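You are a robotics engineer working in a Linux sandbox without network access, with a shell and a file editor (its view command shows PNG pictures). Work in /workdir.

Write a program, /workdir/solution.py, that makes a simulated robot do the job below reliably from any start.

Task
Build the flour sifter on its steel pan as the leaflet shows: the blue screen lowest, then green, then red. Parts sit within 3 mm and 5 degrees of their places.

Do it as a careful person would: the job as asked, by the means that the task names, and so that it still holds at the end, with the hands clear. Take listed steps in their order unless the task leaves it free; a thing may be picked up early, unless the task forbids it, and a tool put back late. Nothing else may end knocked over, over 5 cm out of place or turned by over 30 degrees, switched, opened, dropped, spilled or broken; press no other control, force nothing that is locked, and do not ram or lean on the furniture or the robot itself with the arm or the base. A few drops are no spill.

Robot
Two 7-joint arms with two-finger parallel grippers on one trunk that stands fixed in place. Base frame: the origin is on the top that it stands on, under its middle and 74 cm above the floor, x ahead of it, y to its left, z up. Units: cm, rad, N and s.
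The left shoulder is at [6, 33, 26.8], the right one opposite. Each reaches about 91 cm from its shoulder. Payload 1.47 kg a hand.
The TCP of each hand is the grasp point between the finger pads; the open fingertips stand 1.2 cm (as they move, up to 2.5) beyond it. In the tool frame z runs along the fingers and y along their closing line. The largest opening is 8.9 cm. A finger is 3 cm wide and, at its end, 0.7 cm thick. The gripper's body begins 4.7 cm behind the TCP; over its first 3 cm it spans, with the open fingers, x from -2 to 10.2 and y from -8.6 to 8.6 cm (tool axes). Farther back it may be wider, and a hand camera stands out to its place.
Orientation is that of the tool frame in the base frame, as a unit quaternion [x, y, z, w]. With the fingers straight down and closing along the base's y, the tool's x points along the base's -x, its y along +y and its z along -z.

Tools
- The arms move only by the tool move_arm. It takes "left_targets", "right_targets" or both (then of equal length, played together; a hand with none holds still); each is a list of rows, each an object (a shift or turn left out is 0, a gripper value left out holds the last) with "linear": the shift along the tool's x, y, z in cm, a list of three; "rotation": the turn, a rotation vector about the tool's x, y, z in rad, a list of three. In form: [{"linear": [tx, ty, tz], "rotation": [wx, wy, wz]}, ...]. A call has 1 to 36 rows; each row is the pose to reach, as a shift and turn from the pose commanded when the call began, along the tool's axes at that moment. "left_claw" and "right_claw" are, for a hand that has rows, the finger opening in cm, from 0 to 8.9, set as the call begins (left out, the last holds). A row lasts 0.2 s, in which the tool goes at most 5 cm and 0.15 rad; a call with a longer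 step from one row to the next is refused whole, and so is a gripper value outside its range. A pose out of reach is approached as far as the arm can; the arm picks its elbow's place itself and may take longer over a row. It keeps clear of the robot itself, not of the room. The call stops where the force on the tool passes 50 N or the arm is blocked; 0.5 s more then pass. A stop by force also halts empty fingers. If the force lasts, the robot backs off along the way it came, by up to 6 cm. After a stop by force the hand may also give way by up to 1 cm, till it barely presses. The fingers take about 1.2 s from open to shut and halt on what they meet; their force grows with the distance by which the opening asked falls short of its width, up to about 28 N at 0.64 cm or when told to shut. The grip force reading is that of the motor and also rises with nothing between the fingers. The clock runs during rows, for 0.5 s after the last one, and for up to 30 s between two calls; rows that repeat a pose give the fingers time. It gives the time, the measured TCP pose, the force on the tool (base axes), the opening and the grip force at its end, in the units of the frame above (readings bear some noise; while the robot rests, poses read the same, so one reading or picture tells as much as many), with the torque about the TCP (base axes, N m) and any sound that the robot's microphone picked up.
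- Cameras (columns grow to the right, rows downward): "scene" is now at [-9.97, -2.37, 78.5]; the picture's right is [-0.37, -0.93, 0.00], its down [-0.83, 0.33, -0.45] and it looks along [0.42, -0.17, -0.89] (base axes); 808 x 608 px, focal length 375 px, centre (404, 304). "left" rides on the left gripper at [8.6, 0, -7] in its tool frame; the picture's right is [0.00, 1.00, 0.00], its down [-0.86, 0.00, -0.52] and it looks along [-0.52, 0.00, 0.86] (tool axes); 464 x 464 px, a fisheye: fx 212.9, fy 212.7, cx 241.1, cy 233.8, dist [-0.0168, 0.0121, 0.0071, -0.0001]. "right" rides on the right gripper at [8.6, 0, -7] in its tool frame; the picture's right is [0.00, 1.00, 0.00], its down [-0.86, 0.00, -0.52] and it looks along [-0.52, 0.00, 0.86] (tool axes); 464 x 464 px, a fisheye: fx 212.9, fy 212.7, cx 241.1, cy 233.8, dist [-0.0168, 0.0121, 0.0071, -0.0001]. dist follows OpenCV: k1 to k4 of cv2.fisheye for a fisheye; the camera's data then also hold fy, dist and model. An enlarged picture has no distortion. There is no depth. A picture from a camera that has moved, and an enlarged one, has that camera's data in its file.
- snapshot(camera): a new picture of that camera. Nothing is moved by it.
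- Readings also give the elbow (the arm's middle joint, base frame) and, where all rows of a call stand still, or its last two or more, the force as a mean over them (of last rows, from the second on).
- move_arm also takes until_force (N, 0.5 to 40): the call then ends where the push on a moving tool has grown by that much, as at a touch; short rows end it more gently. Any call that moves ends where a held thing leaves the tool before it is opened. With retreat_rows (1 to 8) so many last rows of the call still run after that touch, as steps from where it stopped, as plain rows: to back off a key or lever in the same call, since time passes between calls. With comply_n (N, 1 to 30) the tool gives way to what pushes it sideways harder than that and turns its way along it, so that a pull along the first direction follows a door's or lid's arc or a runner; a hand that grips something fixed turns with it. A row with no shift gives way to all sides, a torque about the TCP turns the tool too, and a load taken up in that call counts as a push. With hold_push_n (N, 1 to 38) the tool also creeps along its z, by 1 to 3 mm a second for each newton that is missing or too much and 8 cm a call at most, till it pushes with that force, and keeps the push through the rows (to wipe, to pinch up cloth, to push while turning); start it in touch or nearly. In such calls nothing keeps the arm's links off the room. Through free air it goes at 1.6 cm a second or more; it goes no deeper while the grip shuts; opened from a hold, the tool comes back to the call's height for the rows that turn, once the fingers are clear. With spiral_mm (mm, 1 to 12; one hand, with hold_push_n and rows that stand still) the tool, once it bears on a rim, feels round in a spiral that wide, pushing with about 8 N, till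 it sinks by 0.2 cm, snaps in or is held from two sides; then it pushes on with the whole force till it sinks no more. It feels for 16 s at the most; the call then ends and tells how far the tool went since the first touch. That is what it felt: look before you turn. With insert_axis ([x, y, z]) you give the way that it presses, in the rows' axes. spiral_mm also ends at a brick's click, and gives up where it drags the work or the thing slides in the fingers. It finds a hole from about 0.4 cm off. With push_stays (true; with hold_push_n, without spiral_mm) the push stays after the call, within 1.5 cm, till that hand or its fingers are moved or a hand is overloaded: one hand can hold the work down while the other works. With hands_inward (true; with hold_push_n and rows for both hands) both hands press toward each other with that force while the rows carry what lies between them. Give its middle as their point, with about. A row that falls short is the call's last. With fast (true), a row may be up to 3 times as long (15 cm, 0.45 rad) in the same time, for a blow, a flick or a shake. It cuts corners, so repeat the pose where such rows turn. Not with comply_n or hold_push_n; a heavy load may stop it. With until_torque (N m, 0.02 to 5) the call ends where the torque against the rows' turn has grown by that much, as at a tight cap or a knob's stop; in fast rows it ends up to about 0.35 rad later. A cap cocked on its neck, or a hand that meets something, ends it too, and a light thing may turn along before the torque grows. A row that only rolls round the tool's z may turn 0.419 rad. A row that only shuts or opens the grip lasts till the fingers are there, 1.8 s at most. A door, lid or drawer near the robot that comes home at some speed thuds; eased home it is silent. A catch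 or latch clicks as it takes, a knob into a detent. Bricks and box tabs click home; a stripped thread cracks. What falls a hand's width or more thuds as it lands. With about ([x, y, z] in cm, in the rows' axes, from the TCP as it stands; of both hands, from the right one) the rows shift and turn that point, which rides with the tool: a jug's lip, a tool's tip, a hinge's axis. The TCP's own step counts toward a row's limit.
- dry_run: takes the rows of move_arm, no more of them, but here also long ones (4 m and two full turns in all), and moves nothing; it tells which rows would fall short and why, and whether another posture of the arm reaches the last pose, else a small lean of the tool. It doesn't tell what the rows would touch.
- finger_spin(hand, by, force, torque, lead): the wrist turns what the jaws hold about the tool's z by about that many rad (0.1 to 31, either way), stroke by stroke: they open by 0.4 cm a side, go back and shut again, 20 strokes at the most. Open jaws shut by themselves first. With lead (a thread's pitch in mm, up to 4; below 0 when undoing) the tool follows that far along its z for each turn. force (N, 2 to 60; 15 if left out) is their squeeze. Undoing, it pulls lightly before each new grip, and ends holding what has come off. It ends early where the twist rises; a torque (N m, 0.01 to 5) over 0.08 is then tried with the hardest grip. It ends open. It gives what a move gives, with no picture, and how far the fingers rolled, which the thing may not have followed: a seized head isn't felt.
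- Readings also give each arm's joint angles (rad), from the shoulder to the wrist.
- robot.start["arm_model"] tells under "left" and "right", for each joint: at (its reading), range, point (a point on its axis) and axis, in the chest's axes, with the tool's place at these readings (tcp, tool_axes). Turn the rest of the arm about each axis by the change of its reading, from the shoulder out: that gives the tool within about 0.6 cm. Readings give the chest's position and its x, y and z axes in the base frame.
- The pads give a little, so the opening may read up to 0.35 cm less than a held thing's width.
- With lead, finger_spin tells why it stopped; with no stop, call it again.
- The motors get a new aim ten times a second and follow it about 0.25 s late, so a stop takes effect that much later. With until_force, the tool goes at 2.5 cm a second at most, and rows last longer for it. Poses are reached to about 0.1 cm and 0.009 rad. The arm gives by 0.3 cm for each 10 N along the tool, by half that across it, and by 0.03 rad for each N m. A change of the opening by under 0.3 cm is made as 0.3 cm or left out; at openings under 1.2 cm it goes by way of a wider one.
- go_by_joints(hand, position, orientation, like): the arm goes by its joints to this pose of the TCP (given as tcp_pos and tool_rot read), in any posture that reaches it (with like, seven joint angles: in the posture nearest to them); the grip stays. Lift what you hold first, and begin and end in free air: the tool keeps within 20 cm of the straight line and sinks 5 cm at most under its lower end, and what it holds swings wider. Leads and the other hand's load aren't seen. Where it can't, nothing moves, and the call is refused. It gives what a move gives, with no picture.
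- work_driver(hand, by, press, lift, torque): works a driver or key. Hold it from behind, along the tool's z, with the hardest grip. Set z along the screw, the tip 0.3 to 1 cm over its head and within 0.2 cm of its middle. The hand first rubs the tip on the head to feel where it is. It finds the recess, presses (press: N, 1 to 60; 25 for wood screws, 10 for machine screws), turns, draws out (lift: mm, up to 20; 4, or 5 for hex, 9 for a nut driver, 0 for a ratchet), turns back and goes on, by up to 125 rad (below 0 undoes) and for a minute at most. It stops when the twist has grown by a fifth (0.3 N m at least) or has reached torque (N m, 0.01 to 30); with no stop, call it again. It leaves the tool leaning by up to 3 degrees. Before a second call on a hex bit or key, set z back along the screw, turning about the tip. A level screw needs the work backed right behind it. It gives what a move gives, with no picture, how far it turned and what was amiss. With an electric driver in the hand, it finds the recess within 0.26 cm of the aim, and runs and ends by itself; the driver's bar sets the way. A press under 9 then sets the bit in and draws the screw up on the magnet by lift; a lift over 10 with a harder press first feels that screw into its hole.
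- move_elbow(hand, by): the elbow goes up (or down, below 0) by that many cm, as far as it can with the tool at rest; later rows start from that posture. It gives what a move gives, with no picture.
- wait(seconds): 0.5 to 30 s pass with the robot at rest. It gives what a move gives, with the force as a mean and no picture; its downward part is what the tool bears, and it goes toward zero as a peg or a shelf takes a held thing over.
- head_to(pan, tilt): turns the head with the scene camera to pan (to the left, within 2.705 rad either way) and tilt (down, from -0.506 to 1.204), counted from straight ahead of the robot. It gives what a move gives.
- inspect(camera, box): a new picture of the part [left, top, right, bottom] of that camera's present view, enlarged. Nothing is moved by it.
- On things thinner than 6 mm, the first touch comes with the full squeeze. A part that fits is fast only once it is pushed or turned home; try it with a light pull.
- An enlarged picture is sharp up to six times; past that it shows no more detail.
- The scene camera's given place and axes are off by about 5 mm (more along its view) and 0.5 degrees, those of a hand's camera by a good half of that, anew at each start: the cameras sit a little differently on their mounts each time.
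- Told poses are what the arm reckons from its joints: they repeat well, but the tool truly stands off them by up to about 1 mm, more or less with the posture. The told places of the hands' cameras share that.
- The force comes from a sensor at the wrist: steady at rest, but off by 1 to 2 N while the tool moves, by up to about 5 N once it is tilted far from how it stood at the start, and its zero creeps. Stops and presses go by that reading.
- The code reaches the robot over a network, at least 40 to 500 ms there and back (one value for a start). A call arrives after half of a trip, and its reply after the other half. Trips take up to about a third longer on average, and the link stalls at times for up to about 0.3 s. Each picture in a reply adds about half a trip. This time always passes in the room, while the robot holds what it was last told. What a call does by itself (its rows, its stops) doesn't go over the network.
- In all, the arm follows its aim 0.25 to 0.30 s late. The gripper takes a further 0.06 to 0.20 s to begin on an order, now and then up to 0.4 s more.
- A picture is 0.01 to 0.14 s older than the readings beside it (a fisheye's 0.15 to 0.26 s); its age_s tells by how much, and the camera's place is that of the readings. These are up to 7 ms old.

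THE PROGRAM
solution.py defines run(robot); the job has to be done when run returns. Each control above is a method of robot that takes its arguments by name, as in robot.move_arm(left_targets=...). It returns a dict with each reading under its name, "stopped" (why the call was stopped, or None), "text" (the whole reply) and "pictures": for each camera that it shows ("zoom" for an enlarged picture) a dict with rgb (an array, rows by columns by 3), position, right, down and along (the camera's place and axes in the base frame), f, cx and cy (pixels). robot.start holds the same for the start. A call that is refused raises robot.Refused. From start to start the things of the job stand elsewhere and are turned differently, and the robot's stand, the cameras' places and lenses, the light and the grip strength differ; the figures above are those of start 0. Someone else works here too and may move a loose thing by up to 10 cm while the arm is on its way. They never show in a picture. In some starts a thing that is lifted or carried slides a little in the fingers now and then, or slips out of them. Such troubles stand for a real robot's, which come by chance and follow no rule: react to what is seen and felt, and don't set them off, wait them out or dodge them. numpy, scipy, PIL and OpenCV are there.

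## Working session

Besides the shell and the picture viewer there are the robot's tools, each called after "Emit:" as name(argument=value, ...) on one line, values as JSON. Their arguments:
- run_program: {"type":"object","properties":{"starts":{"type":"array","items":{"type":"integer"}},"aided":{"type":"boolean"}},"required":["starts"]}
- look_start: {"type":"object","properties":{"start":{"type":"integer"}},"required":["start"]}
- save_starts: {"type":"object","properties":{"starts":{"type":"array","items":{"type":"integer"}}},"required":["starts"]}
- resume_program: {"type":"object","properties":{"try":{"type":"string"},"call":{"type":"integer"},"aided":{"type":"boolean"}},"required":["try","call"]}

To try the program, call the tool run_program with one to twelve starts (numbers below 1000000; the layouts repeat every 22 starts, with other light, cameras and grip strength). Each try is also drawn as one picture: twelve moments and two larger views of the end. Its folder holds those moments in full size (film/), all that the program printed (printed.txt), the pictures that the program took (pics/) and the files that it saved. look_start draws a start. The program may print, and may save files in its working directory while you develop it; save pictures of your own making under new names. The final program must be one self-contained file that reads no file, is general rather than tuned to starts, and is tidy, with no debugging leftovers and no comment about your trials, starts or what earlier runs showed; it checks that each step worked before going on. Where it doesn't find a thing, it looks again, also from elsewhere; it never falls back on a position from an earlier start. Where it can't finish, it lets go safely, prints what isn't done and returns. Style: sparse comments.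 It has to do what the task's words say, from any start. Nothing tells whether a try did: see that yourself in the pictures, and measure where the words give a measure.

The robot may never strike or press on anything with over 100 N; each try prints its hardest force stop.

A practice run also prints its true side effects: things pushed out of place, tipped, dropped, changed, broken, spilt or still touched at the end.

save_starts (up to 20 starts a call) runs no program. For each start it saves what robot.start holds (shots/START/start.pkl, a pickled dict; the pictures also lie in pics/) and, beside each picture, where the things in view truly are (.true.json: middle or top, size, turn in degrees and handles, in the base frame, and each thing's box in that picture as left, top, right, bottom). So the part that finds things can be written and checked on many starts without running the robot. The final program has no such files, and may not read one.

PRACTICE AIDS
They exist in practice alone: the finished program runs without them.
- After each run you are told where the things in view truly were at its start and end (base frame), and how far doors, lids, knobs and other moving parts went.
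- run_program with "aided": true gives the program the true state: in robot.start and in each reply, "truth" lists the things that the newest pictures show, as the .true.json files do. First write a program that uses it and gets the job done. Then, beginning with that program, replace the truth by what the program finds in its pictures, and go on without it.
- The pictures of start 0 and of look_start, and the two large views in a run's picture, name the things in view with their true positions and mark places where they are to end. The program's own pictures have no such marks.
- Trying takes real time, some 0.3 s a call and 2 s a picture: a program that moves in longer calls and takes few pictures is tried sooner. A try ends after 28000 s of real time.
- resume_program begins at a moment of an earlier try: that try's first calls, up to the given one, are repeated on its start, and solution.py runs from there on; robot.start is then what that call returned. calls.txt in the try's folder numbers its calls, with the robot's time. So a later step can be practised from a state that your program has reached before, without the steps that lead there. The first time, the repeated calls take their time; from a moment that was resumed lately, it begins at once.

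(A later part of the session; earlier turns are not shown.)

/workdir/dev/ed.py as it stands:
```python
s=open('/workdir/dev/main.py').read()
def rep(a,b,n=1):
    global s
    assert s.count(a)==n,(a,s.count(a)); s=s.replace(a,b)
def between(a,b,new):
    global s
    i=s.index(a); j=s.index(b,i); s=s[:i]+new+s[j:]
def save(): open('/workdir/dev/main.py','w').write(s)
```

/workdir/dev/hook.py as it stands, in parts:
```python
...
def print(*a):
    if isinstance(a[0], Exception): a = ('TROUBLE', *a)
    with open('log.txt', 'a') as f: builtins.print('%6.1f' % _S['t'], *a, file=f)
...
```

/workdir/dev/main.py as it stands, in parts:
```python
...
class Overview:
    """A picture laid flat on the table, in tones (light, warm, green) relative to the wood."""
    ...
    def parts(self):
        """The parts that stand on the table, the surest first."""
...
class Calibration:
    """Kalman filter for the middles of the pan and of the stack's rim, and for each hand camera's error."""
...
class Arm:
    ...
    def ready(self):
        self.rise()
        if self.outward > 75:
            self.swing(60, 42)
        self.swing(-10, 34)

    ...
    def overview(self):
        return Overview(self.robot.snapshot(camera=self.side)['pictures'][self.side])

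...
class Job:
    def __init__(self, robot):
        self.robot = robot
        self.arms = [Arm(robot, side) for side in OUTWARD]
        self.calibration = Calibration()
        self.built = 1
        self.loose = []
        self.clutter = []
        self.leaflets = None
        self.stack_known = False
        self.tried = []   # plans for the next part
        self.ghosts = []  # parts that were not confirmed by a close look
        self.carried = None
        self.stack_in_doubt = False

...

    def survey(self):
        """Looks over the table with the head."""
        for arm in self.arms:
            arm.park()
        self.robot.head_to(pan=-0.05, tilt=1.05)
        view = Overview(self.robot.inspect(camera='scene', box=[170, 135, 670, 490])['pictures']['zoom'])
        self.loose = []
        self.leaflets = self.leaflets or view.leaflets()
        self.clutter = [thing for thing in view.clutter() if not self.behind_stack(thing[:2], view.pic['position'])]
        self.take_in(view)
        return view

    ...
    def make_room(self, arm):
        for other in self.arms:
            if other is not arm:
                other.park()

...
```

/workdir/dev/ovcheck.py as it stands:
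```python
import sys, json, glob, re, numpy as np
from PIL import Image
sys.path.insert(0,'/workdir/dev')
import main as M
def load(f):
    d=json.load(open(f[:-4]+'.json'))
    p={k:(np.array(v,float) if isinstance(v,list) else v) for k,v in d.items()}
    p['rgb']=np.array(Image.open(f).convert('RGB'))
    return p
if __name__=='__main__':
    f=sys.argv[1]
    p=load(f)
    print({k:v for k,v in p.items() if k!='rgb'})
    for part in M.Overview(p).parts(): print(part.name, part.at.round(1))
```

Emit:
run_program(starts=[1001,0,2,3,5,6,8,13,15,17,19,20], aided=true)

```text
start 1001: the program ran to its end; ended at 51 s after 28 calls; force stops 0; side effects: none; picture: runs/041_start1001/film.png
truly, at the start (base frame, cm): sifter pan middle [27.7, 5.4, 1.8], turned 86.0 degrees; sieve frame middle [16.4, 6.5, 2.0], turned 85.0 degrees; fine screen middle [41.7, -7.5, 1.1], turned -65.0 degrees; sweeper middle [20.2, 16.6, 0.8], turned -74.0 degrees; sieve frame middle [15.9, -7.1, 2.0], turned -108.0 degrees; medium screen middle [35.5, 22.1, 1.1], turned -176.0 degrees; sweeper middle [38.9, -29.4, 0.8], turned -96.0 degrees; sieve frame middle [22.5, 33.7, 2.0], turned 15.0 degrees; coarse screen middle [28.2, -32.2, 1.1], turned 15.0 degrees; sweeper middle [19.8, -21.4, 0.8], turned 136.0 degrees; sifter lid middle [40.7, 6.0, 1.5], turned -34.0 degrees; flour sifter leaflet middle [58.5, 5.2, 13.3], turned -90.0 degrees; spindle middle [36.5, 42.8, 8.1], turned -90.0 degrees
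truly, at the end (base frame, cm): sifter pan middle [27.7, 5.4, 1.8], turned 86.0 degrees; sieve frame middle [16.4, 6.5, 2.0], turned 85.0 degrees; fine screen middle [41.7, -7.5, 1.1], turned -65.0 degrees; sweeper middle [20.2, 16.6, 0.8], turned -74.0 degrees; sieve frame middle [15.9, -7.1, 2.0], turned -108.0 degrees; medium screen middle [35.5, 22.1, 1.1], turned -176.0 degrees; sweeper middle [38.9, -29.4, 0.8], turned -96.0 degrees; sieve frame middle [22.5, 33.7, 2.0], turned 15.0 degrees; coarse screen middle [28.2, -32.2, 1.1], turned 15.0 degrees; sweeper middle [19.8, -21.4, 0.8], turned 136.0 degrees; sifter lid middle [40.7, 6.0, 1.5], turned -34.0 degrees; flour sifter leaflet middle [58.5, 5.2, 13.3], turned -90.0 degrees

start 0: the program ran to its end; ended at 45 s after 25 calls; force stops 0; side effects: none; picture: runs/041_start0/film.png
truly, at the start (base frame, cm): sifter pan middle [36.4, -22.3, 1.8], turned -92.0 degrees; sieve frame middle [11.9, -6.0, 2.0], turned -95.0 degrees; fine screen middle [34.2, -33.4, 1.1], turned -4.0 degrees; sweeper middle [43.8, 2.6, 0.8], turned 51.0 degrees; sieve frame middle [19.4, -48.2, 2.0], turned 2.0 degrees; medium screen middle [46.1, -11.7, 1.1], turned -91.0 degrees; sweeper middle [38.8, -55.5, 0.8], turned 158.0 degrees; sieve frame middle [24.8, 1.8, 2.0], turned 161.0 degrees; coarse screen middle [31.4, -45.6, 1.1], turned -91.0 degrees; sweeper middle [22.2, -23.4, 0.8], turned 32.0 degrees; sifter lid middle [46.0, -34.3, 1.5], turned -66.0 degrees; spindle middle [41.5, 17.8, 8.1], turned -90.0 degrees; flour sifter leaflet middle [63.4, -23.0, 13.3], turned -90.0 degrees; spindle holder middle [41.5, 17.8, 1.5], turned -90.0 degrees; ring burr middle [31.8, 24.0, 1.2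], turned -90.0 degrees; setting ring middle [39.5, 26.5, 0.5], turned -90.0 degrees
truly, at the end (base frame, cm): sifter pan middle [36.4, -22.3, 1.8], turned -92.0 degrees; sieve frame middle [11.9, -6.0, 2.0], turned -95.0 degrees; fine screen middle [34.2, -33.4, 1.1], turned -4.0 degrees; sweeper middle [43.8, 2.6, 0.8], turned 51.0 degrees; sieve frame middle [19.4, -48.2, 2.0], turned 2.0 degrees; medium screen middle [46.1, -11.7, 1.1], turned -91.0 degrees; sweeper middle [38.8, -55.5, 0.8], turned 158.0 degrees; sieve frame middle [24.8, 1.8, 2.0], turned 161.0 degrees; coarse screen middle [31.4, -45.6, 1.1], turned -91.0 degrees; sweeper middle [22.2, -23.4, 0.8], turned 32.0 degrees; sifter lid middle [46.0, -34.3, 1.5], turned -66.0 degrees; spindle middle [41.5, 17.8, 8.1], turned -90.0 degrees; spindle holder middle [41.5, 17.8, 1.5], turned -90.0 degrees; flour sifter leaflet middle [63.4, -23.0, 13.3], turned -90.0 degrees; bush middle [25.5, 21.5, 0.9], turned -90.0 degrees; ring burr middle [31.8, 24.0, 1.2], turned -90.0 degrees

start 2: the program ran to its end; ended at 49 s after 26 calls; force stops 0; side effects: none; picture: runs/041_start2/film.png
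truly, at the start (base frame, cm): sifter pan middle [26.6, -2.1, 1.8], turned 50.0 degrees; sieve frame middle [15.4, 19.2, 2.0], turned -176.0 degrees; fine screen middle [37.2, -36.9, 1.1], turned 127.0 degrees; sweeper middle [12.7, 6.6, 0.8], turned -179.0 degrees; sieve frame middle [10.9, -8.8, 2.0], turned -5.0 degrees; medium screen middle [40.4, 2.1, 1.1], turned -137.0 degrees; sweeper middle [6.0, -20.7, 0.8], turned -167.0 degrees; sieve frame middle [34.1, 16.5, 2.0], turned -124.0 degrees; coarse screen middle [23.4, -35.5, 1.1], turned -49.0 degrees; sweeper middle [21.8, -20.8, 0.8], turned -15.0 degrees; sifter lid middle [35.7, -16.6, 1.5], turned -78.0 degrees; flour sifter leaflet middle [58.4, -8.0, 13.3], turned -90.0 degrees
truly, at the end (base frame, cm): sifter pan middle [26.6, -2.1, 1.8], turned 50.0 degrees; sieve frame middle [15.4, 19.2, 2.0], turned -176.0 degrees; fine screen middle [37.2, -36.9, 1.1], turned 127.0 degrees; sweeper middle [12.7, 6.6, 0.8], turned -179.0 degrees; sieve frame middle [10.9, -8.8, 2.0], turned -5.0 degrees; medium screen middle [40.4, 2.1, 1.1], turned -137.0 degrees; sweeper middle [6.0, -20.7, 0.8], turned -167.0 degrees; sieve frame middle [34.1, 16.5, 2.0], turned -124.0 degrees; coarse screen middle [23.4, -35.5, 1.1], turned -49.0 degrees; sweeper middle [21.8, -20.8, 0.8], turned -15.0 degrees; sifter lid middle [35.7, -16.6, 1.5], turned -78.0 degrees; flour sifter leaflet middle [58.4, -8.0, 13.3], turned -90.0 degrees
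truly, parts that move: light switch rocker turns from -7 (shut) to 7 (open) degrees: 7 at the start, 7 to 7 on the way, 7 at the end

start 3: the program ran to its end; ended at 52 s after 24 calls; force stops 0; side effects: none; picture: runs/041_start3/film.png
truly, at the start (base frame, cm): sifter pan middle [45.2, -18.5, 1.8], turned 12.0 degrees; sieve frame middle [25.8, 14.3, 2.0], turned 84.0 degrees; fine screen middle [19.2, 2.5, 1.1], turned 116.0 degrees; sweeper middle [36.3, 23.3, 0.8], turned 60.0 degrees; sieve frame middle [32.7, 2.4, 2.0], turned 161.0 degrees; medium screen middle [59.1, 27.9, 1.1], turned 100.0 degrees; sweeper middle [33.3, -11.2, 0.8], turned -7.0 degrees; sieve frame middle [24.8, 32.0, 2.0], turned -63.0 degrees; coarse screen middle [21.2, -16.5, 1.1], turned 61.0 degrees; sweeper middle [42.4, 14.1, 0.8], turned -105.0 degrees; sifter lid middle [46.9, 2.0, 1.5], turned 163.0 degrees; flour sifter leaflet middle [63.7, 0.3, 13.3], turned -90.0 degrees; light switch rocker middle [73.4, -50.0, 45.3], turned to 7.0 degrees (shut -7.0, open 7.0); spindle middle [41.5, 42.8, 8.1], turned -90.0 degrees
truly, at the end (base frame, cm): sifter pan middle [45.2, -18.5, 1.8], turned 12.0 degrees; sieve frame middle [25.8, 14.3, 2.0], turned 84.0 degrees; fine screen middle [19.2, 2.5, 1.1], turned 116.0 degrees; sweeper middle [36.3, 23.3, 0.8], turned 60.0 degrees; sieve frame middle [32.7, 2.4, 2.0], turned 161.0 degrees; medium screen middle [59.1, 27.9, 1.1], turned 100.0 degrees; sweeper middle [33.3, -11.2, 0.8], turned -7.0 degrees; sieve frame middle [24.8, 32.0, 2.0], turned -63.0 degrees; coarse screen middle [21.2, -16.5, 1.1], turned 61.0 degrees; sweeper middle [42.4, 14.1, 0.8], turned -105.0 degrees; sifter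 lid middle [46.9, 2.0, 1.5], turned 163.0 degrees; flour sifter leaflet middle [63.7, 0.3, 13.3], turned -90.0 degrees
truly, parts that move: light switch rocker turns from -7 (shut) to 7 (open) degrees: 7 at the start, 7 to 7 on the way, 7 at the end

start 5: the program ran to its end; ended at 50 s after 26 calls; force stops 0; side effects: none; picture: runs/041_start5/film.png
truly, at the start (base frame, cm): sifter pan middle [36.5, -4.9, 1.8], turned -94.0 degrees; sieve frame middle [21.3, 3.1, 2.0], turned 151.0 degrees; fine screen middle [28.9, -19.3, 1.1], turned -74.0 degrees; sweeper middle [33.6, 5.6, 0.8], turned 148.0 degrees; sieve frame middle [15.4, -11.9, 2.0], turned -57.0 degrees; medium screen middle [52.4, 28.9, 1.1], turned 120.0 degrees; sweeper middle [49.5, -30.4, 0.8], turned -156.0 degrees; sieve frame middle [31.3, 17.5, 2.0], turned 105.0 degrees; coarse screen middle [34.0, -32.1, 1.1], turned -64.0 degrees; sweeper middle [42.2, 9.5, 0.8], turned 90.0 degrees; sifter lid middle [48.5, -10.0, 1.5], turned -90.0 degrees; flour sifter leaflet middle [64.0, -1.8, 13.3], turned -89.0 degrees; light switch rocker middle [73.4, -55.0, 45.3], turned to 7.0 degrees (shut -7.0, open 7.0); spindle middle [41.5, 37.8, 8.1], turned -90.0 degrees
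truly, at the end (base frame, cm): sifter pan middle [36.5, -4.9, 1.8], turned -94.0 degrees; sieve frame middle [21.3, 3.1, 2.0], turned 151.0 degrees; fine screen middle [28.9, -19.3, 1.1], turned -74.0 degrees; sweeper middle [33.6, 5.6, 0.8], turned 148.0 degrees; sieve frame middle [15.4, -11.9, 2.0], turned -57.0 degrees; medium screen middle [52.4, 28.9, 1.1], turned 120.0 degrees; sweeper middle [49.5, -30.4, 0.8], turned -156.0 degrees; sieve frame middle [31.3, 17.5, 2.0], turned 105.0 degrees; coarse screen middle [34.0, -32.1, 1.1], turned -64.0 degrees; sweeper middle [42.2, 9.5, 0.8], turned 90.0 degrees; sifter lid middle [48.5, -10.0, 1.5], turned -90.0 degrees; flour sifter leaflet middle [64.0, -1.8, 13.3], turned -89.0 degrees
truly, parts that move: light switch rocker turns from -7 (shut) to 7 (open) degrees: 7 at the start, 7 to 7 on the way, 7 at the end

start 6: the program ran to its end; ended at 49 s after 28 calls; force stops 0; side effects: none; picture: runs/041_start6/film.png
truly, at the start (base frame, cm): sifter pan middle [27.6, 3.0, 1.8], turned 89.0 degrees; sieve frame middle [10.0, 10.3, 2.0], turned -101.0 degrees; fine screen middle [28.7, -8.1, 1.1], turned -99.0 degrees; sweeper middle [48.2, 32.3, 0.8], turned -166.0 degrees; sieve frame middle [13.7, -4.8, 2.0], turned -149.0 degrees; medium screen middle [32.5, 16.2, 1.1], turned -114.0 degrees; sweeper middle [36.5, -26.6, 0.8], turned 169.0 degrees; sieve frame middle [21.6, 35.4, 2.0], turned 78.0 degrees; coarse screen middle [12.4, -20.6, 1.1], turned -41.0 degrees; sweeper middle [22.3, 20.2, 0.8], turned -11.0 degrees; sifter lid middle [42.9, 0.1, 1.5], turned -98.0 degrees; flour sifter leaflet middle [58.5, 1.8, 13.3], turned -90.0 degrees; spindle middle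 [36.5, 42.8, 8.1], turned -90.0 degrees; spindle holder middle [36.5, 42.8, 1.5], turned -90.0 degrees
truly, at the end (base frame, cm): sifter pan middle [27.6, 3.0, 1.8], turned 89.0 degrees; sieve frame middle [10.0, 10.3, 2.0], turned -101.0 degrees; fine screen middle [28.7, -8.1, 1.1], turned -99.0 degrees; sweeper middle [48.2, 32.3, 0.8], turned -166.0 degrees; sieve frame middle [13.7, -4.8, 2.0], turned -149.0 degrees; medium screen middle [32.5, 16.2, 1.1], turned -114.0 degrees; sweeper middle [36.5, -26.6, 0.8], turned 169.0 degrees; sieve frame middle [21.6, 35.4, 2.0], turned 78.0 degrees; coarse screen middle [12.4, -20.6, 1.1], turned -41.0 degrees; sweeper middle [22.3, 20.2, 0.8], turned -11.0 degrees; sifter lid middle [42.9, 0.1, 1.5], turned -98.0 degrees; flour sifter leaflet middle [58.5, 1.8, 13.3], turned -90.0 degrees

start 8: the program ran to its end; ended at 49 s after 24 calls; force stops 0; side effects: none; picture: runs/041_start8/film.png
truly, at the start (base frame, cm): sifter pan middle [31.1, 1.7, 1.8], turned -178.0 degrees; sieve frame middle [12.2, 10.2, 2.0], turned -108.0 degrees; fine screen middle [32.0, -10.4, 1.1], turned -99.0 degrees; sweeper middle [49.5, 31.3, 0.8], turned 11.0 degrees; sieve frame middle [13.5, -4.0, 2.0], turned -118.0 degrees; medium screen middle [27.7, 15.5, 1.1], turned -82.0 degrees; sweeper middle [32.4, -24.9, 0.8], turned 172.0 degrees; sieve frame middle [19.9, 27.8, 2.0], turned -177.0 degrees; coarse screen middle [10.8, -17.9, 1.1], turned -94.0 degrees; sweeper middle [39.9, 14.2, 0.8], turned 166.0 degrees; sifter lid middle [43.5, -5.0, 1.5], turned -90.0 degrees; flour sifter leaflet middle [58.4, 2.0, 13.3], turned -90.0 degrees
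truly, at the end (base frame, cm): sifter pan middle [31.1, 1.7, 1.8], turned -178.0 degrees; sieve frame middle [12.2, 10.2, 2.0], turned -108.0 degrees; fine screen middle [32.0, -10.4, 1.1], turned -99.0 degrees; sweeper middle [49.5, 31.3, 0.8], turned 11.0 degrees; sieve frame middle [13.5, -4.0, 2.0], turned -118.0 degrees; medium screen middle [27.7, 15.5, 1.1], turned -82.0 degrees; sweeper middle [32.4, -24.9, 0.8], turned 172.0 degrees; sieve frame middle [19.9, 27.8, 2.0], turned -177.0 degrees; coarse screen middle [10.8, -17.9, 1.1], turned -94.0 degrees; sweeper middle [39.9, 14.2, 0.8], turned 166.0 degrees; sifter lid middle [43.5, -5.0, 1.5], turned -90.0 degrees; flour sifter leaflet middle [58.4, 2.0, 13.3], turned -90.0 degrees

start 13: the program ran to its end; ended at 45 s after 26 calls; force stops 0; side effects: none; picture: runs/041_start13/film.png
truly, at the start (base frame, cm): sifter pan middle [26.7, -1.6, 1.8], turned 94.0 degrees; sieve frame middle [25.9, 10.9, 2.0], turned 52.0 degrees; fine screen middle [54.8, -34.1, 1.1], turned 62.0 degrees; sweeper middle [43.4, 29.1, 0.8], turned 36.0 degrees; sieve frame middle [12.0, -5.5, 2.0], turned -108.0 degrees; medium screen middle [40.0, 9.2, 1.1], turned -58.0 degrees; sweeper middle [20.2, -26.9, 0.8], turned 47.0 degrees; sieve frame middle [11.3, 10.9, 2.0], turned -87.0 degrees; coarse screen middle [41.9, -33.7, 1.1], turned -14.0 degrees; sweeper middle [30.0, 25.5, 0.8], turned 143.0 degrees; sifter lid middle [39.2, -19.8, 1.5], turned -100.0 degrees; flour sifter leaflet middle [63.4, -3.0, 13.3], turned -90.0 degrees; light switch rocker middle [73.4, -55.0, 45.3], turned to 7.0 degrees (shut -7.0, open 7.0)
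truly, at the end (base frame, cm): sifter pan middle [26.7, -1.6, 1.8], turned 94.0 degrees; sieve frame middle [25.9, 10.9, 2.0], turned 52.0 degrees; fine screen middle [54.8, -34.1, 1.1], turned 62.0 degrees; sweeper middle [43.4, 29.1, 0.8], turned 36.0 degrees; sieve frame middle [12.0, -5.5, 2.0], turned -108.0 degrees; medium screen middle [40.0, 9.2, 1.1], turned -58.0 degrees; sweeper middle [20.2, -26.9, 0.8], turned 47.0 degrees; sieve frame middle [11.3, 10.9, 2.0], turned -87.0 degrees; coarse screen middle [41.9, -33.7, 1.1], turned -14.0 degrees; sweeper middle [30.0, 25.5, 0.8], turned 143.0 degrees; sifter lid middle [39.2, -19.8, 1.5], turned -100.0 degrees; flour sifter leaflet middle [63.4, -3.0, 13.3], turned -90.0 degrees
truly, parts that move: light switch rocker turns from -7 (shut) to 7 (open) degrees: 7 at the start, 7 to 7 on the way, 7 at the end

start 15: the program ran to its end; ended at 44 s after 26 calls; force stops 0; side effects: none; picture: runs/041_start15/film.png
truly, at the start (base frame, cm): sifter pan middle [34.1, -3.1, 1.8], turned -92.0 degrees; sieve frame middle [21.0, 10.0, 2.0], turned 113.0 degrees; fine screen middle [33.9, -19.8, 1.1], turned -31.0 degrees; sweeper middle [19.6, 25.7, 0.8], turned 166.0 degrees; sieve frame middle [17.8, -12.0, 2.0], turned 69.0 degrees; medium screen middle [37.6, 10.6, 1.1], turned -79.0 degrees; sweeper middle [15.2, -25.1, 0.8], turned -163.0 degrees; sieve frame middle [38.9, 25.4, 2.0], turned -169.0 degrees; coarse screen middle [36.2, -34.6, 1.1], turned -99.0 degrees; sweeper middle [47.3, 3.3, 0.8], turned -93.0 degrees; sifter lid middle [47.5, -8.4, 1.5], turned -86.0 degrees; flour sifter leaflet middle [63.9, -3.0, 13.3], turned -89.0 degrees; light switch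 rocker middle [73.4, -55.0, 45.3], turned to 7.0 degrees (shut -7.0, open 7.0)
truly, at the end (base frame, cm): sifter pan middle [34.1, -3.1, 1.8], turned -92.0 degrees; sieve frame middle [21.0, 10.0, 2.0], turned 113.0 degrees; fine screen middle [33.9, -19.8, 1.1], turned -31.0 degrees; sweeper middle [19.6, 25.7, 0.8], turned 166.0 degrees; sieve frame middle [17.8, -12.0, 2.0], turned 69.0 degrees; medium screen middle [37.6, 10.6, 1.1], turned -79.0 degrees; sweeper middle [15.2, -25.1, 0.8], turned -163.0 degrees; sieve frame middle [38.9, 25.4, 2.0], turned -169.0 degrees; coarse screen middle [36.2, -34.6, 1.1], turned -99.0 degrees; sweeper middle [47.3, 3.3, 0.8], turned -93.0 degrees; sifter lid middle [47.5, -8.4, 1.5], turned -86.0 degrees; flour sifter leaflet middle [63.9, -3.0, 13.3], turned -89.0 degrees
truly, parts that move: light switch rocker turns from -7 (shut) to 7 (open) degrees: 7 at the start, 7 to 7 on the way, 7 at the end

start 17: the program ran to its end; ended at 48 s after 26 calls; force stops 0; side effects: none; picture: runs/041_start17/film.png
truly, at the start (base frame, cm): sifter pan middle [29.6, 1.9, 1.8], turned -82.0 degrees; sieve frame middle [11.2, 11.3, 2.0], turned 164.0 degrees; fine screen middle [45.1, -26.1, 1.1], turned 16.0 degrees; sweeper middle [36.8, 26.3, 0.8], turned 119.0 degrees; sieve frame middle [19.4, -11.8, 2.0], turned -134.0 degrees; medium screen middle [28.2, 15.6, 1.1], turned -120.0 degrees; sweeper middle [19.3, -0.2, 0.8], turned 127.0 degrees; sieve frame middle [25.4, 29.0, 2.0], turned -85.0 degrees; coarse screen middle [40.5, -13.4, 1.1], turned -158.0 degrees; sweeper middle [48.7, 33.3, 0.8], turned 127.0 degrees; sifter lid middle [41.8, 2.3, 1.5], turned -21.0 degrees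; flour sifter leaflet middle [59.1, 1.9, 13.3], turned -89.0 degrees; spindle middle [36.5, 42.8, 8.1], turned -90.0 degrees
truly, at the end (base frame, cm): sifter pan middle [29.6, 1.9, 1.8], turned -82.0 degrees; sieve frame middle [11.2, 11.3, 2.0], turned 164.0 degrees; fine screen middle [45.1, -26.1, 1.1], turned 16.0 degrees; sweeper middle [36.8, 26.3, 0.8], turned 119.0 degrees; sieve frame middle [19.4, -11.8, 2.0], turned -134.0 degrees; medium screen middle [28.2, 15.6, 1.1], turned -120.0 degrees; sweeper middle [19.3, -0.2, 0.8], turned 127.0 degrees; sieve frame middle [25.4, 29.0, 2.0], turned -85.0 degrees; coarse screen middle [40.5, -13.4, 1.1], turned -158.0 degrees; sweeper middle [48.7, 33.3, 0.8], turned 127.0 degrees; sifter lid middle [41.8, 2.3, 1.5], turned -21.0 degrees; flour sifter leaflet middle [59.1, 1.9, 13.3], turned -89.0 degrees

start 19: the program ran to its end; ended at 43 s after 24 calls; force stops 0; side effects: none; picture: runs/041_start19/film.png
truly, at the start (base frame, cm): sifter pan middle [28.7, -0.2, 1.8], turned -93.0 degrees; sieve frame middle [19.2, 18.5, 2.0], turned -3.0 degrees; fine screen middle [28.0, -12.2, 1.1], turned -77.0 degrees; sweeper middle [46.2, 32.2, 0.8], turned -102.0 degrees; sieve frame middle [12.3, 0.0, 2.0], turned -169.0 degrees; medium screen middle [30.5, 11.8, 1.1], turned 179.0 degrees; sweeper middle [15.9, -20.8, 0.8], turned 82.0 degrees; sieve frame middle [25.3, 29.8, 2.0], turned 179.0 degrees; coarse screen middle [35.4, -25.1, 1.1], turned 33.0 degrees; sweeper middle [43.0, 10.7, 0.8], turned -38.0 degrees; sifter lid middle [43.5, -5.0, 1.5], turned -90.0 degrees; flour sifter leaflet middle [58.4, 2.0, 13.3], turned -90.0 degrees
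truly, at the end (base frame, cm): sifter pan middle [28.7, -0.2, 1.8], turned -93.0 degrees; sieve frame middle [19.2, 18.5, 2.0], turned -3.0 degrees; fine screen middle [28.0, -12.2, 1.1], turned -77.0 degrees; sweeper middle [46.2, 32.2, 0.8], turned -102.0 degrees; sieve frame middle [12.3, 0.0, 2.0], turned -169.0 degrees; medium screen middle [30.5, 11.8, 1.1], turned 179.0 degrees; sweeper middle [15.9, -20.8, 0.8], turned 82.0 degrees; sieve frame middle [25.3, 29.8, 2.0], turned 179.0 degrees; coarse screen middle [35.4, -25.1, 1.1], turned 33.0 degrees; sweeper middle [43.0, 10.7, 0.8], turned -38.0 degrees; sifter lid middle [43.5, -5.0, 1.5], turned -90.0 degrees; flour sifter leaflet middle [58.4, 2.0, 13.3], turned -90.0 degrees

start 20: the program ran to its end; ended at 45 s after 26 calls; force stops 0; side effects: none; picture: runs/041_start20/film.png
truly, at the start (base frame, cm): sifter pan middle [31.3, 0.7, 1.8], turned 2.0 degrees; sieve frame middle [13.8, 9.7, 2.0], turned 166.0 degrees; fine screen middle [38.5, -10.5, 1.1], turned -90.0 degrees; sweeper middle [55.8, 31.6, 0.8], turned -16.0 degrees; sieve frame middle [27.2, -13.4, 2.0], turned -167.0 degrees; medium screen middle [34.1, 15.2, 1.1], turned -87.0 degrees; sweeper middle [53.1, -30.6, 0.8], turned -151.0 degrees; sieve frame middle [33.0, 27.3, 2.0], turned -165.0 degrees; coarse screen middle [32.1, -28.9, 1.1], turned -102.0 degrees; sweeper middle [41.2, 5.2, 0.8], turned 165.0 degrees; sifter lid middle [48.5, -5.0, 1.5], turned -90.0 degrees; flour sifter leaflet middle [63.4, 2.0, 13.3], turned -90.0 degrees; light switch rocker middle [73.4, -50.0, 45.3], turned to 7.0 degrees (shut -7.0, open 7.0); spindle middle [41.5, 42.8, 8.1], turned -90.0 degrees
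truly, at the end (base frame, cm): sifter pan middle [31.3, 0.7, 1.8], turned 2.0 degrees; sieve frame middle [13.8, 9.7, 2.0], turned 166.0 degrees; fine screen middle [38.5, -10.5, 1.1], turned -90.0 degrees; sweeper middle [55.8, 31.6, 0.8], turned -16.0 degrees; sieve frame middle [27.2, -13.4, 2.0], turned -167.0 degrees; medium screen middle [34.1, 15.2, 1.1], turned -87.0 degrees; sweeper middle [53.1, -30.6, 0.8], turned -151.0 degrees; sieve frame middle [33.0, 27.3, 2.0], turned -165.0 degrees; coarse screen middle [32.1, -28.9, 1.1], turned -102.0 degrees; sweeper middle [41.2, 5.2, 0.8], turned 165.0 degrees; sifter lid middle [48.5, -5.0, 1.5], turned -90.0 degrees; flour sifter leaflet middle [63.4, 2.0, 13.3], turned -90.0 degrees
truly, parts that move: light switch rocker turns from -7 (shut) to 7 (open) degrees: 7 at the start, 7 to 7 on the way, 7 at the end
```

```bash
cd /workdir; cp dev/main.py solution.py; ls runs/041_start0/pics | tr '\n' ' '; head -c 600 shots/0/pics/000_scene.true.json; echo; cat > dev/alev.py <<'E'
import sys, glob, json, os, numpy as np
from itertools import product
sys.path.insert(0,'/workdir/dev')
import main as M
from ovcheck import load
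from numpy.linalg import norm
from multiprocessing import Pool
names = {'sifter pan': 'pan', 'sieve frame': 'frame', 'fine screen': 'blue screen', 'medium screen': 'green screen',
             'coarse screen': 'red screen', 'sweeper': 'sweeper', 'sifter lid': 'lid'}
def truth(d):
    out=[]
    for f in glob.glob(d+'/pics/*.true.json'):
        t=json.load(open(f))
        t=t if isinstance(t,list) else t.get('things',t)
        for e in t:
            if e['name'] in names and names[e['name']]!='sweeper':
                out.append((names[e['name']],np.array(e['middle'][:2])))
    return out
def one(d):
    z=sorted(glob.glob(d+'/pics/*_zoom.png'))[0]
    far=M.Overview(load(z)).parts()
    n=int(d.split('start')[1])
    tr=truth(f'shots/{n if n<24 else (n-1000+10)%22}')
    e=np.median([f.at[:2]-p for f in far for nm,p in tr if nm==f.name and norm(f.at[:2]-p)<4.5],0)
    s=f'{d[-9:]:10s} head {e.round(1)} '
    for f in sorted(glob.glob(d+'/pics/*_left.png')+glob.glob(d+'/pics/*_right.png')):
        if '000_' in f: continue
        near=M.Overview(load(f)).parts()
        m=[a.at[:2]-b.at[:2] for a,b in product(far,near) if a.name==b.name and norm(a.at-b.at)<4.5]
        s+=f'| {os.path.basename(f)[4]} {len(m)} {(np.median(m,0)-e).round(1) if m else ""} '
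    return s
with Pool(4) as p:
    for s in p.map(one,sorted(glob.glob('runs/041_*'))): print(s)
E
python3 dev/alev.py
```

```text
000_left.json 000_left.png 000_right.json 000_right.png 000_scene.json 000_scene.png 010_zoom.json 010_zoom.png 014_left.json 014_left.png 017_left.json 017_left.png 019_left.json 019_left.png 027_right.json 027_right.png 030_right.json 030_right.png 032_right.json 032_right.png {"time_s": 0.0, "things": [{"name": "sifter pan", "centre": [36.4, -22.3, 1.8], "size": [8.8, 8.8, 3.6], "yaw": -92.0, "tilt": 0, "foot_top_z": [0.0, 3.6], "box": [390, 242, 427, 280]}, {"name": "sieve frame", "centre": [11.9, -6.0, 2.0], "size": [8.8, 8.8, 4.0], "yaw": -95.0, "tilt": 0, "foot_top_z": [0.0, 4.0], "box": [358, 353, 401, 399]}, {"name": "fine screen", "centre": [34.2, -33.4, 1.1], "size": [8.0, 8.0, 2.2], "yaw": -4.0, "tilt": 0, "foot_top_z": [0.0, 2.2], "box": [437, 243, 470, 272]}, {"name": "sweeper", "centre": [43.8, 2.6, 0.8], "size": [4.9, 5.7, 1.6], "yaw": 51.0, "tilt": 0,multiprocessing.pool.RemoteTraceback: 
"""
Traceback (most recent call last):
  File "/workdir/dev/alev.py", line 23, in one
    tr=truth(f'shots/{n if n<24 else (n-1000+10)%22}')
  File "/workdir/dev/alev.py", line 17, in truth
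    out.append((names[e['name']],np.array(e['middle'][:2])))
                                          ~^^^^^^^^^^
KeyError: 'middle'
"""

The above exception was the direct cause of the following exception:

Traceback (most recent call last):
  File "/workdir/dev/alev.py", line 33, in <module>
    for s in p.map(one,sorted(glob.glob('runs/041_*'))): print(s)
             ~~~~~^^^^^^^^^^^^^^^^^^^^^^^^^^^^^^^^^^^^^
KeyError: 'middle'
```

```bash
cd /workdir; sed -i "s/e\['middle'\]/e['centre']/" dev/alev.py; python3 dev/alev.py
```

```text
41_start0  head [0.4 0.5] | l 4 [ 0.2 -0.5] | l 5 [-0.2 -0.5] | l 6 [ 0.1 -0.1] | r 9 [-0.4 -0.5] | r 9 [-0.2 -0.7] | r 9 [ 0.2 -0.7] 
start1001  head [2.2 0.2] | l 7 [0.2 0.4] | l 9 [0.2 0.2] | l 9 [0.2 0.2] | r 9 [-0.2 -0.2] | r 8 [-0.4 -0.2] | r 10 [-0.2 -0.3] 
1_start13  head [ 0.8 -0. ] | l 7 [-0.6 -0.4] | l 8 [-0.7  0. ] | l 9 [-0.4  0.4] | r 7 [-0.2 -0.2] | r 8 [-0.1 -0.2] | r 10 [ 0.  -0.2] 
1_start15  head [-0.   0.4] | l 8 [-0.1  0.2] | l 9 [0. 0.] | l 10 [0. 0.] | r 8 [-0.2 -0.1] | r 10 [-0.2 -0.1] | r 9 [-0.4  0. ] 
1_start17  head [-0.6  1. ] | l 8 [-0.  -0.9] | l 9 [-0.  -0.4] | l 9 [-0.4 -0.2] | r 6 [-0.1 -0.3] | r 8 [-0.1 -0.4] | r 9 [-0.2 -0.4] 
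1_start19  head [ 1.3 -0.2] | l 8 [-0.1  0.1] | l 9 [-0.3  0.2] | l 11 [0.1 0.2] | r 7 [-0.1 -0. ] | r 8 [-0.2 -0.1] | r 10 [0.3 0.2] 
41_start2  head [0.1 0.6] | l 6 [-0.4  0. ] | l 7 [-0.3  0. ] | l 9 [-0.3  0.2] | r 6 [0.3 0.1] | r 9 [0.1 0.2] | r 11 [0.1 0.2] 
1_start20  head [0.2 1.2] | l 8 [ 0.2 -0.8] | l 9 [-0.4 -0.8] | l 10 [-0.2 -0.4] | r 8 [-0.4 -0.4] | r 10 [-0.3 -0.4] | r 9 [ 0.  -0.4] 
41_start3  head [ 0.2 -0. ] | l 11 [ 0.4 -0.4] | l 11 [ 0.2 -0.4] | l 11 [ 0.4 -0.4] | r 7 [-0.4  0. ] | r 7 [-0.2  0. ] | r 9 [-0.4 -0.2] 
41_start5  head [1.3 0.5] | l 7 [-0.1  0.1] | l 9 [-0.7 -0.1] | l 9 [-0.1  0.1] | r 9 [0.3 0.1] | r 9 [0.1 0.1] | r 10 [ 0.1 -0. ] 
41_start6  head [-0.  -0.3] | l 7 [-0.2 -0.1] | l 7 [-0.2 -0.1] | l 10 [-0.2  0.1] | r 7 [-0.6  0.1] | r 8 [-0.5  0. ] | r 9 [-0.4 -0.3] 
41_start8  head [0.  0.2] | l 7 [-0.  -0.2] | l 8 [-0. -0.] | l 11 [-0. -0.] | r 7 [-0.2 -0.2] | r 7 [ 0.2 -0.4] | r 10 [ 0.5 -0.2] 
```

```bash
cd /workdir/dev; python3 - <<'E'
from ed import *
rep("""        self.calibration = Calibration()
        self.built = 1
""","""        self.calibration = Calibration()
        self.head_error = None
        self.built = 1
""")
rep("""    def survey(self):
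        \"\"\"Looks over the table with the head.\"\"\"
""","""    def measure_head_error(self, parts):
        \"\"\"How far off the head's camera sees these parts, going by a hand's camera.\"\"\"
        for arm in self.arms[::-1]:
            self.make_room(arm)
            arm.ready()
            misses = [far.at - near.at for far, near in product(parts, arm.overview().parts())
                      if far.name == near.name and norm(far.at - near.at) < 4.5]
            if len(misses) > 3:
                return np.median(misses, 0)
        return np.zeros(3)

    def survey(self):
        \"\"\"Looks over the table with the head.\"\"\"
""")
rep("""        view = Overview(self.robot.inspect(camera='scene', box=[170, 135, 670, 490])['pictures']['zoom'])
""","""        pic = self.robot.inspect(camera='scene', box=[170, 135, 670, 490])['pictures']['zoom']
        if self.head_error is None:
            self.head_error = self.measure_head_error(Overview(pic).parts())
        view = Overview(dict(pic, position=pic['position'] - self.head_error))
""")
save()
E
cd ..; cp dev/main.py solution.py; python3 -m py_compile solution.py; diff dev/main_v7.py solution.py; cat runs/040_start1011/calls.txt | sed -n 1,75p | tr '\n' ';'
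```

```text
573a574
>         self.head_error = None
655a657,667
>     def measure_head_error(self, parts):
>         """How far off the head's camera sees these parts, going by a hand's camera."""
>         for arm in self.arms[::-1]:
>             self.make_room(arm)
>             arm.ready()
>             misses = [far.at - near.at for far, near in product(parts, arm.overview().parts())
>                       if far.name == near.name and norm(far.at - near.at) < 4.5]
>             if len(misses) > 3:
>                 return np.median(misses, 0)
>         return np.zeros(3)
> 
661c673,676
<         view = Overview(self.robot.inspect(camera='scene', box=[170, 135, 670, 490])['pictures']['zoom'])
---
>         pic = self.robot.inspect(camera='scene', box=[170, 135, 670, 490])['pictures']['zoom']
>         if self.head_error is None:
>             self.head_error = self.measure_head_error(Overview(pic).parts())
>         view = Overview(dict(pic, position=pic['position'] - self.head_error))
1 3.6 s go_by_joints;2 6.6 s go_by_joints;3 9.8 s go_by_joints;4 13.3 s go_by_joints;5 16.4 s go_by_joints;6 17.6 s head_to;7 17.8 s inspect;8 21.9 s go_by_joints;9 24.2 s go_by_joints;10 24.8 s dry_run;11 27.4 s move_arm;12 32.6 s move_arm;13 32.8 s inspect;14 33.3 s dry_run;15 34.6 s move_arm;16 37.5 s move_arm;17 39.0 s move_arm;18 42.8 s move_arm;19 43.0 s inspect;20 44.0 s move_arm;21 47.8 s move_arm;22 50.7 s move_arm;23 52.1 s move_arm;24 52.7 s dry_run;25 55.4 s move_arm;26 57.6 s go_by_joints;27 60.0 s go_by_joints;28 62.2 s go_by_joints;29 63.5 s head_to;30 63.7 s inspect;31 67.3 s go_by_joints;32 70.3 s go_by_joints;33 70.5 s dry_run;34 72.0 s move_arm;35 75.9 s move_arm;36 76.1 s inspect;37 76.7 s dry_run;38 78.9 s move_arm;39 80.9 s go_by_joints;40 83.2 s go_by_joints;41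 86.1 s go_by_joints;42 87.2 s head_to;43 87.4 s inspect;44 91.2 s go_by_joints;45 93.5 s go_by_joints;46 93.8 s dry_run;47 95.4 s move_arm;48 99.7 s move_arm;49 99.9 s inspect;50 100.4 s dry_run;51 102.5 s move_arm;52 103.9 s go_by_joints;53 104.6 s dry_run;54 105.9 s move_arm;55 110.0 s move_arm;56 110.2 s inspect;57 110.7 s dry_run;58 112.0 s move_arm;59 114.9 s move_arm;60 116.4 s move_arm;61 119.6 s move_arm;62 119.8 s inspect;63 120.1 s inspect;64 122.0 s move_arm;65 124.0 s move_arm;66 125.3 s move_arm;67 126.8 s move_arm;68 127.0 s inspect;69 127.4 s inspect;70 127.8 s dry_run;71 129.9 s move_arm;72 131.9 s go_by_joints;73 132.4 s dry_run;74 134.5 s move_arm;75 138.1 s move_arm;
```

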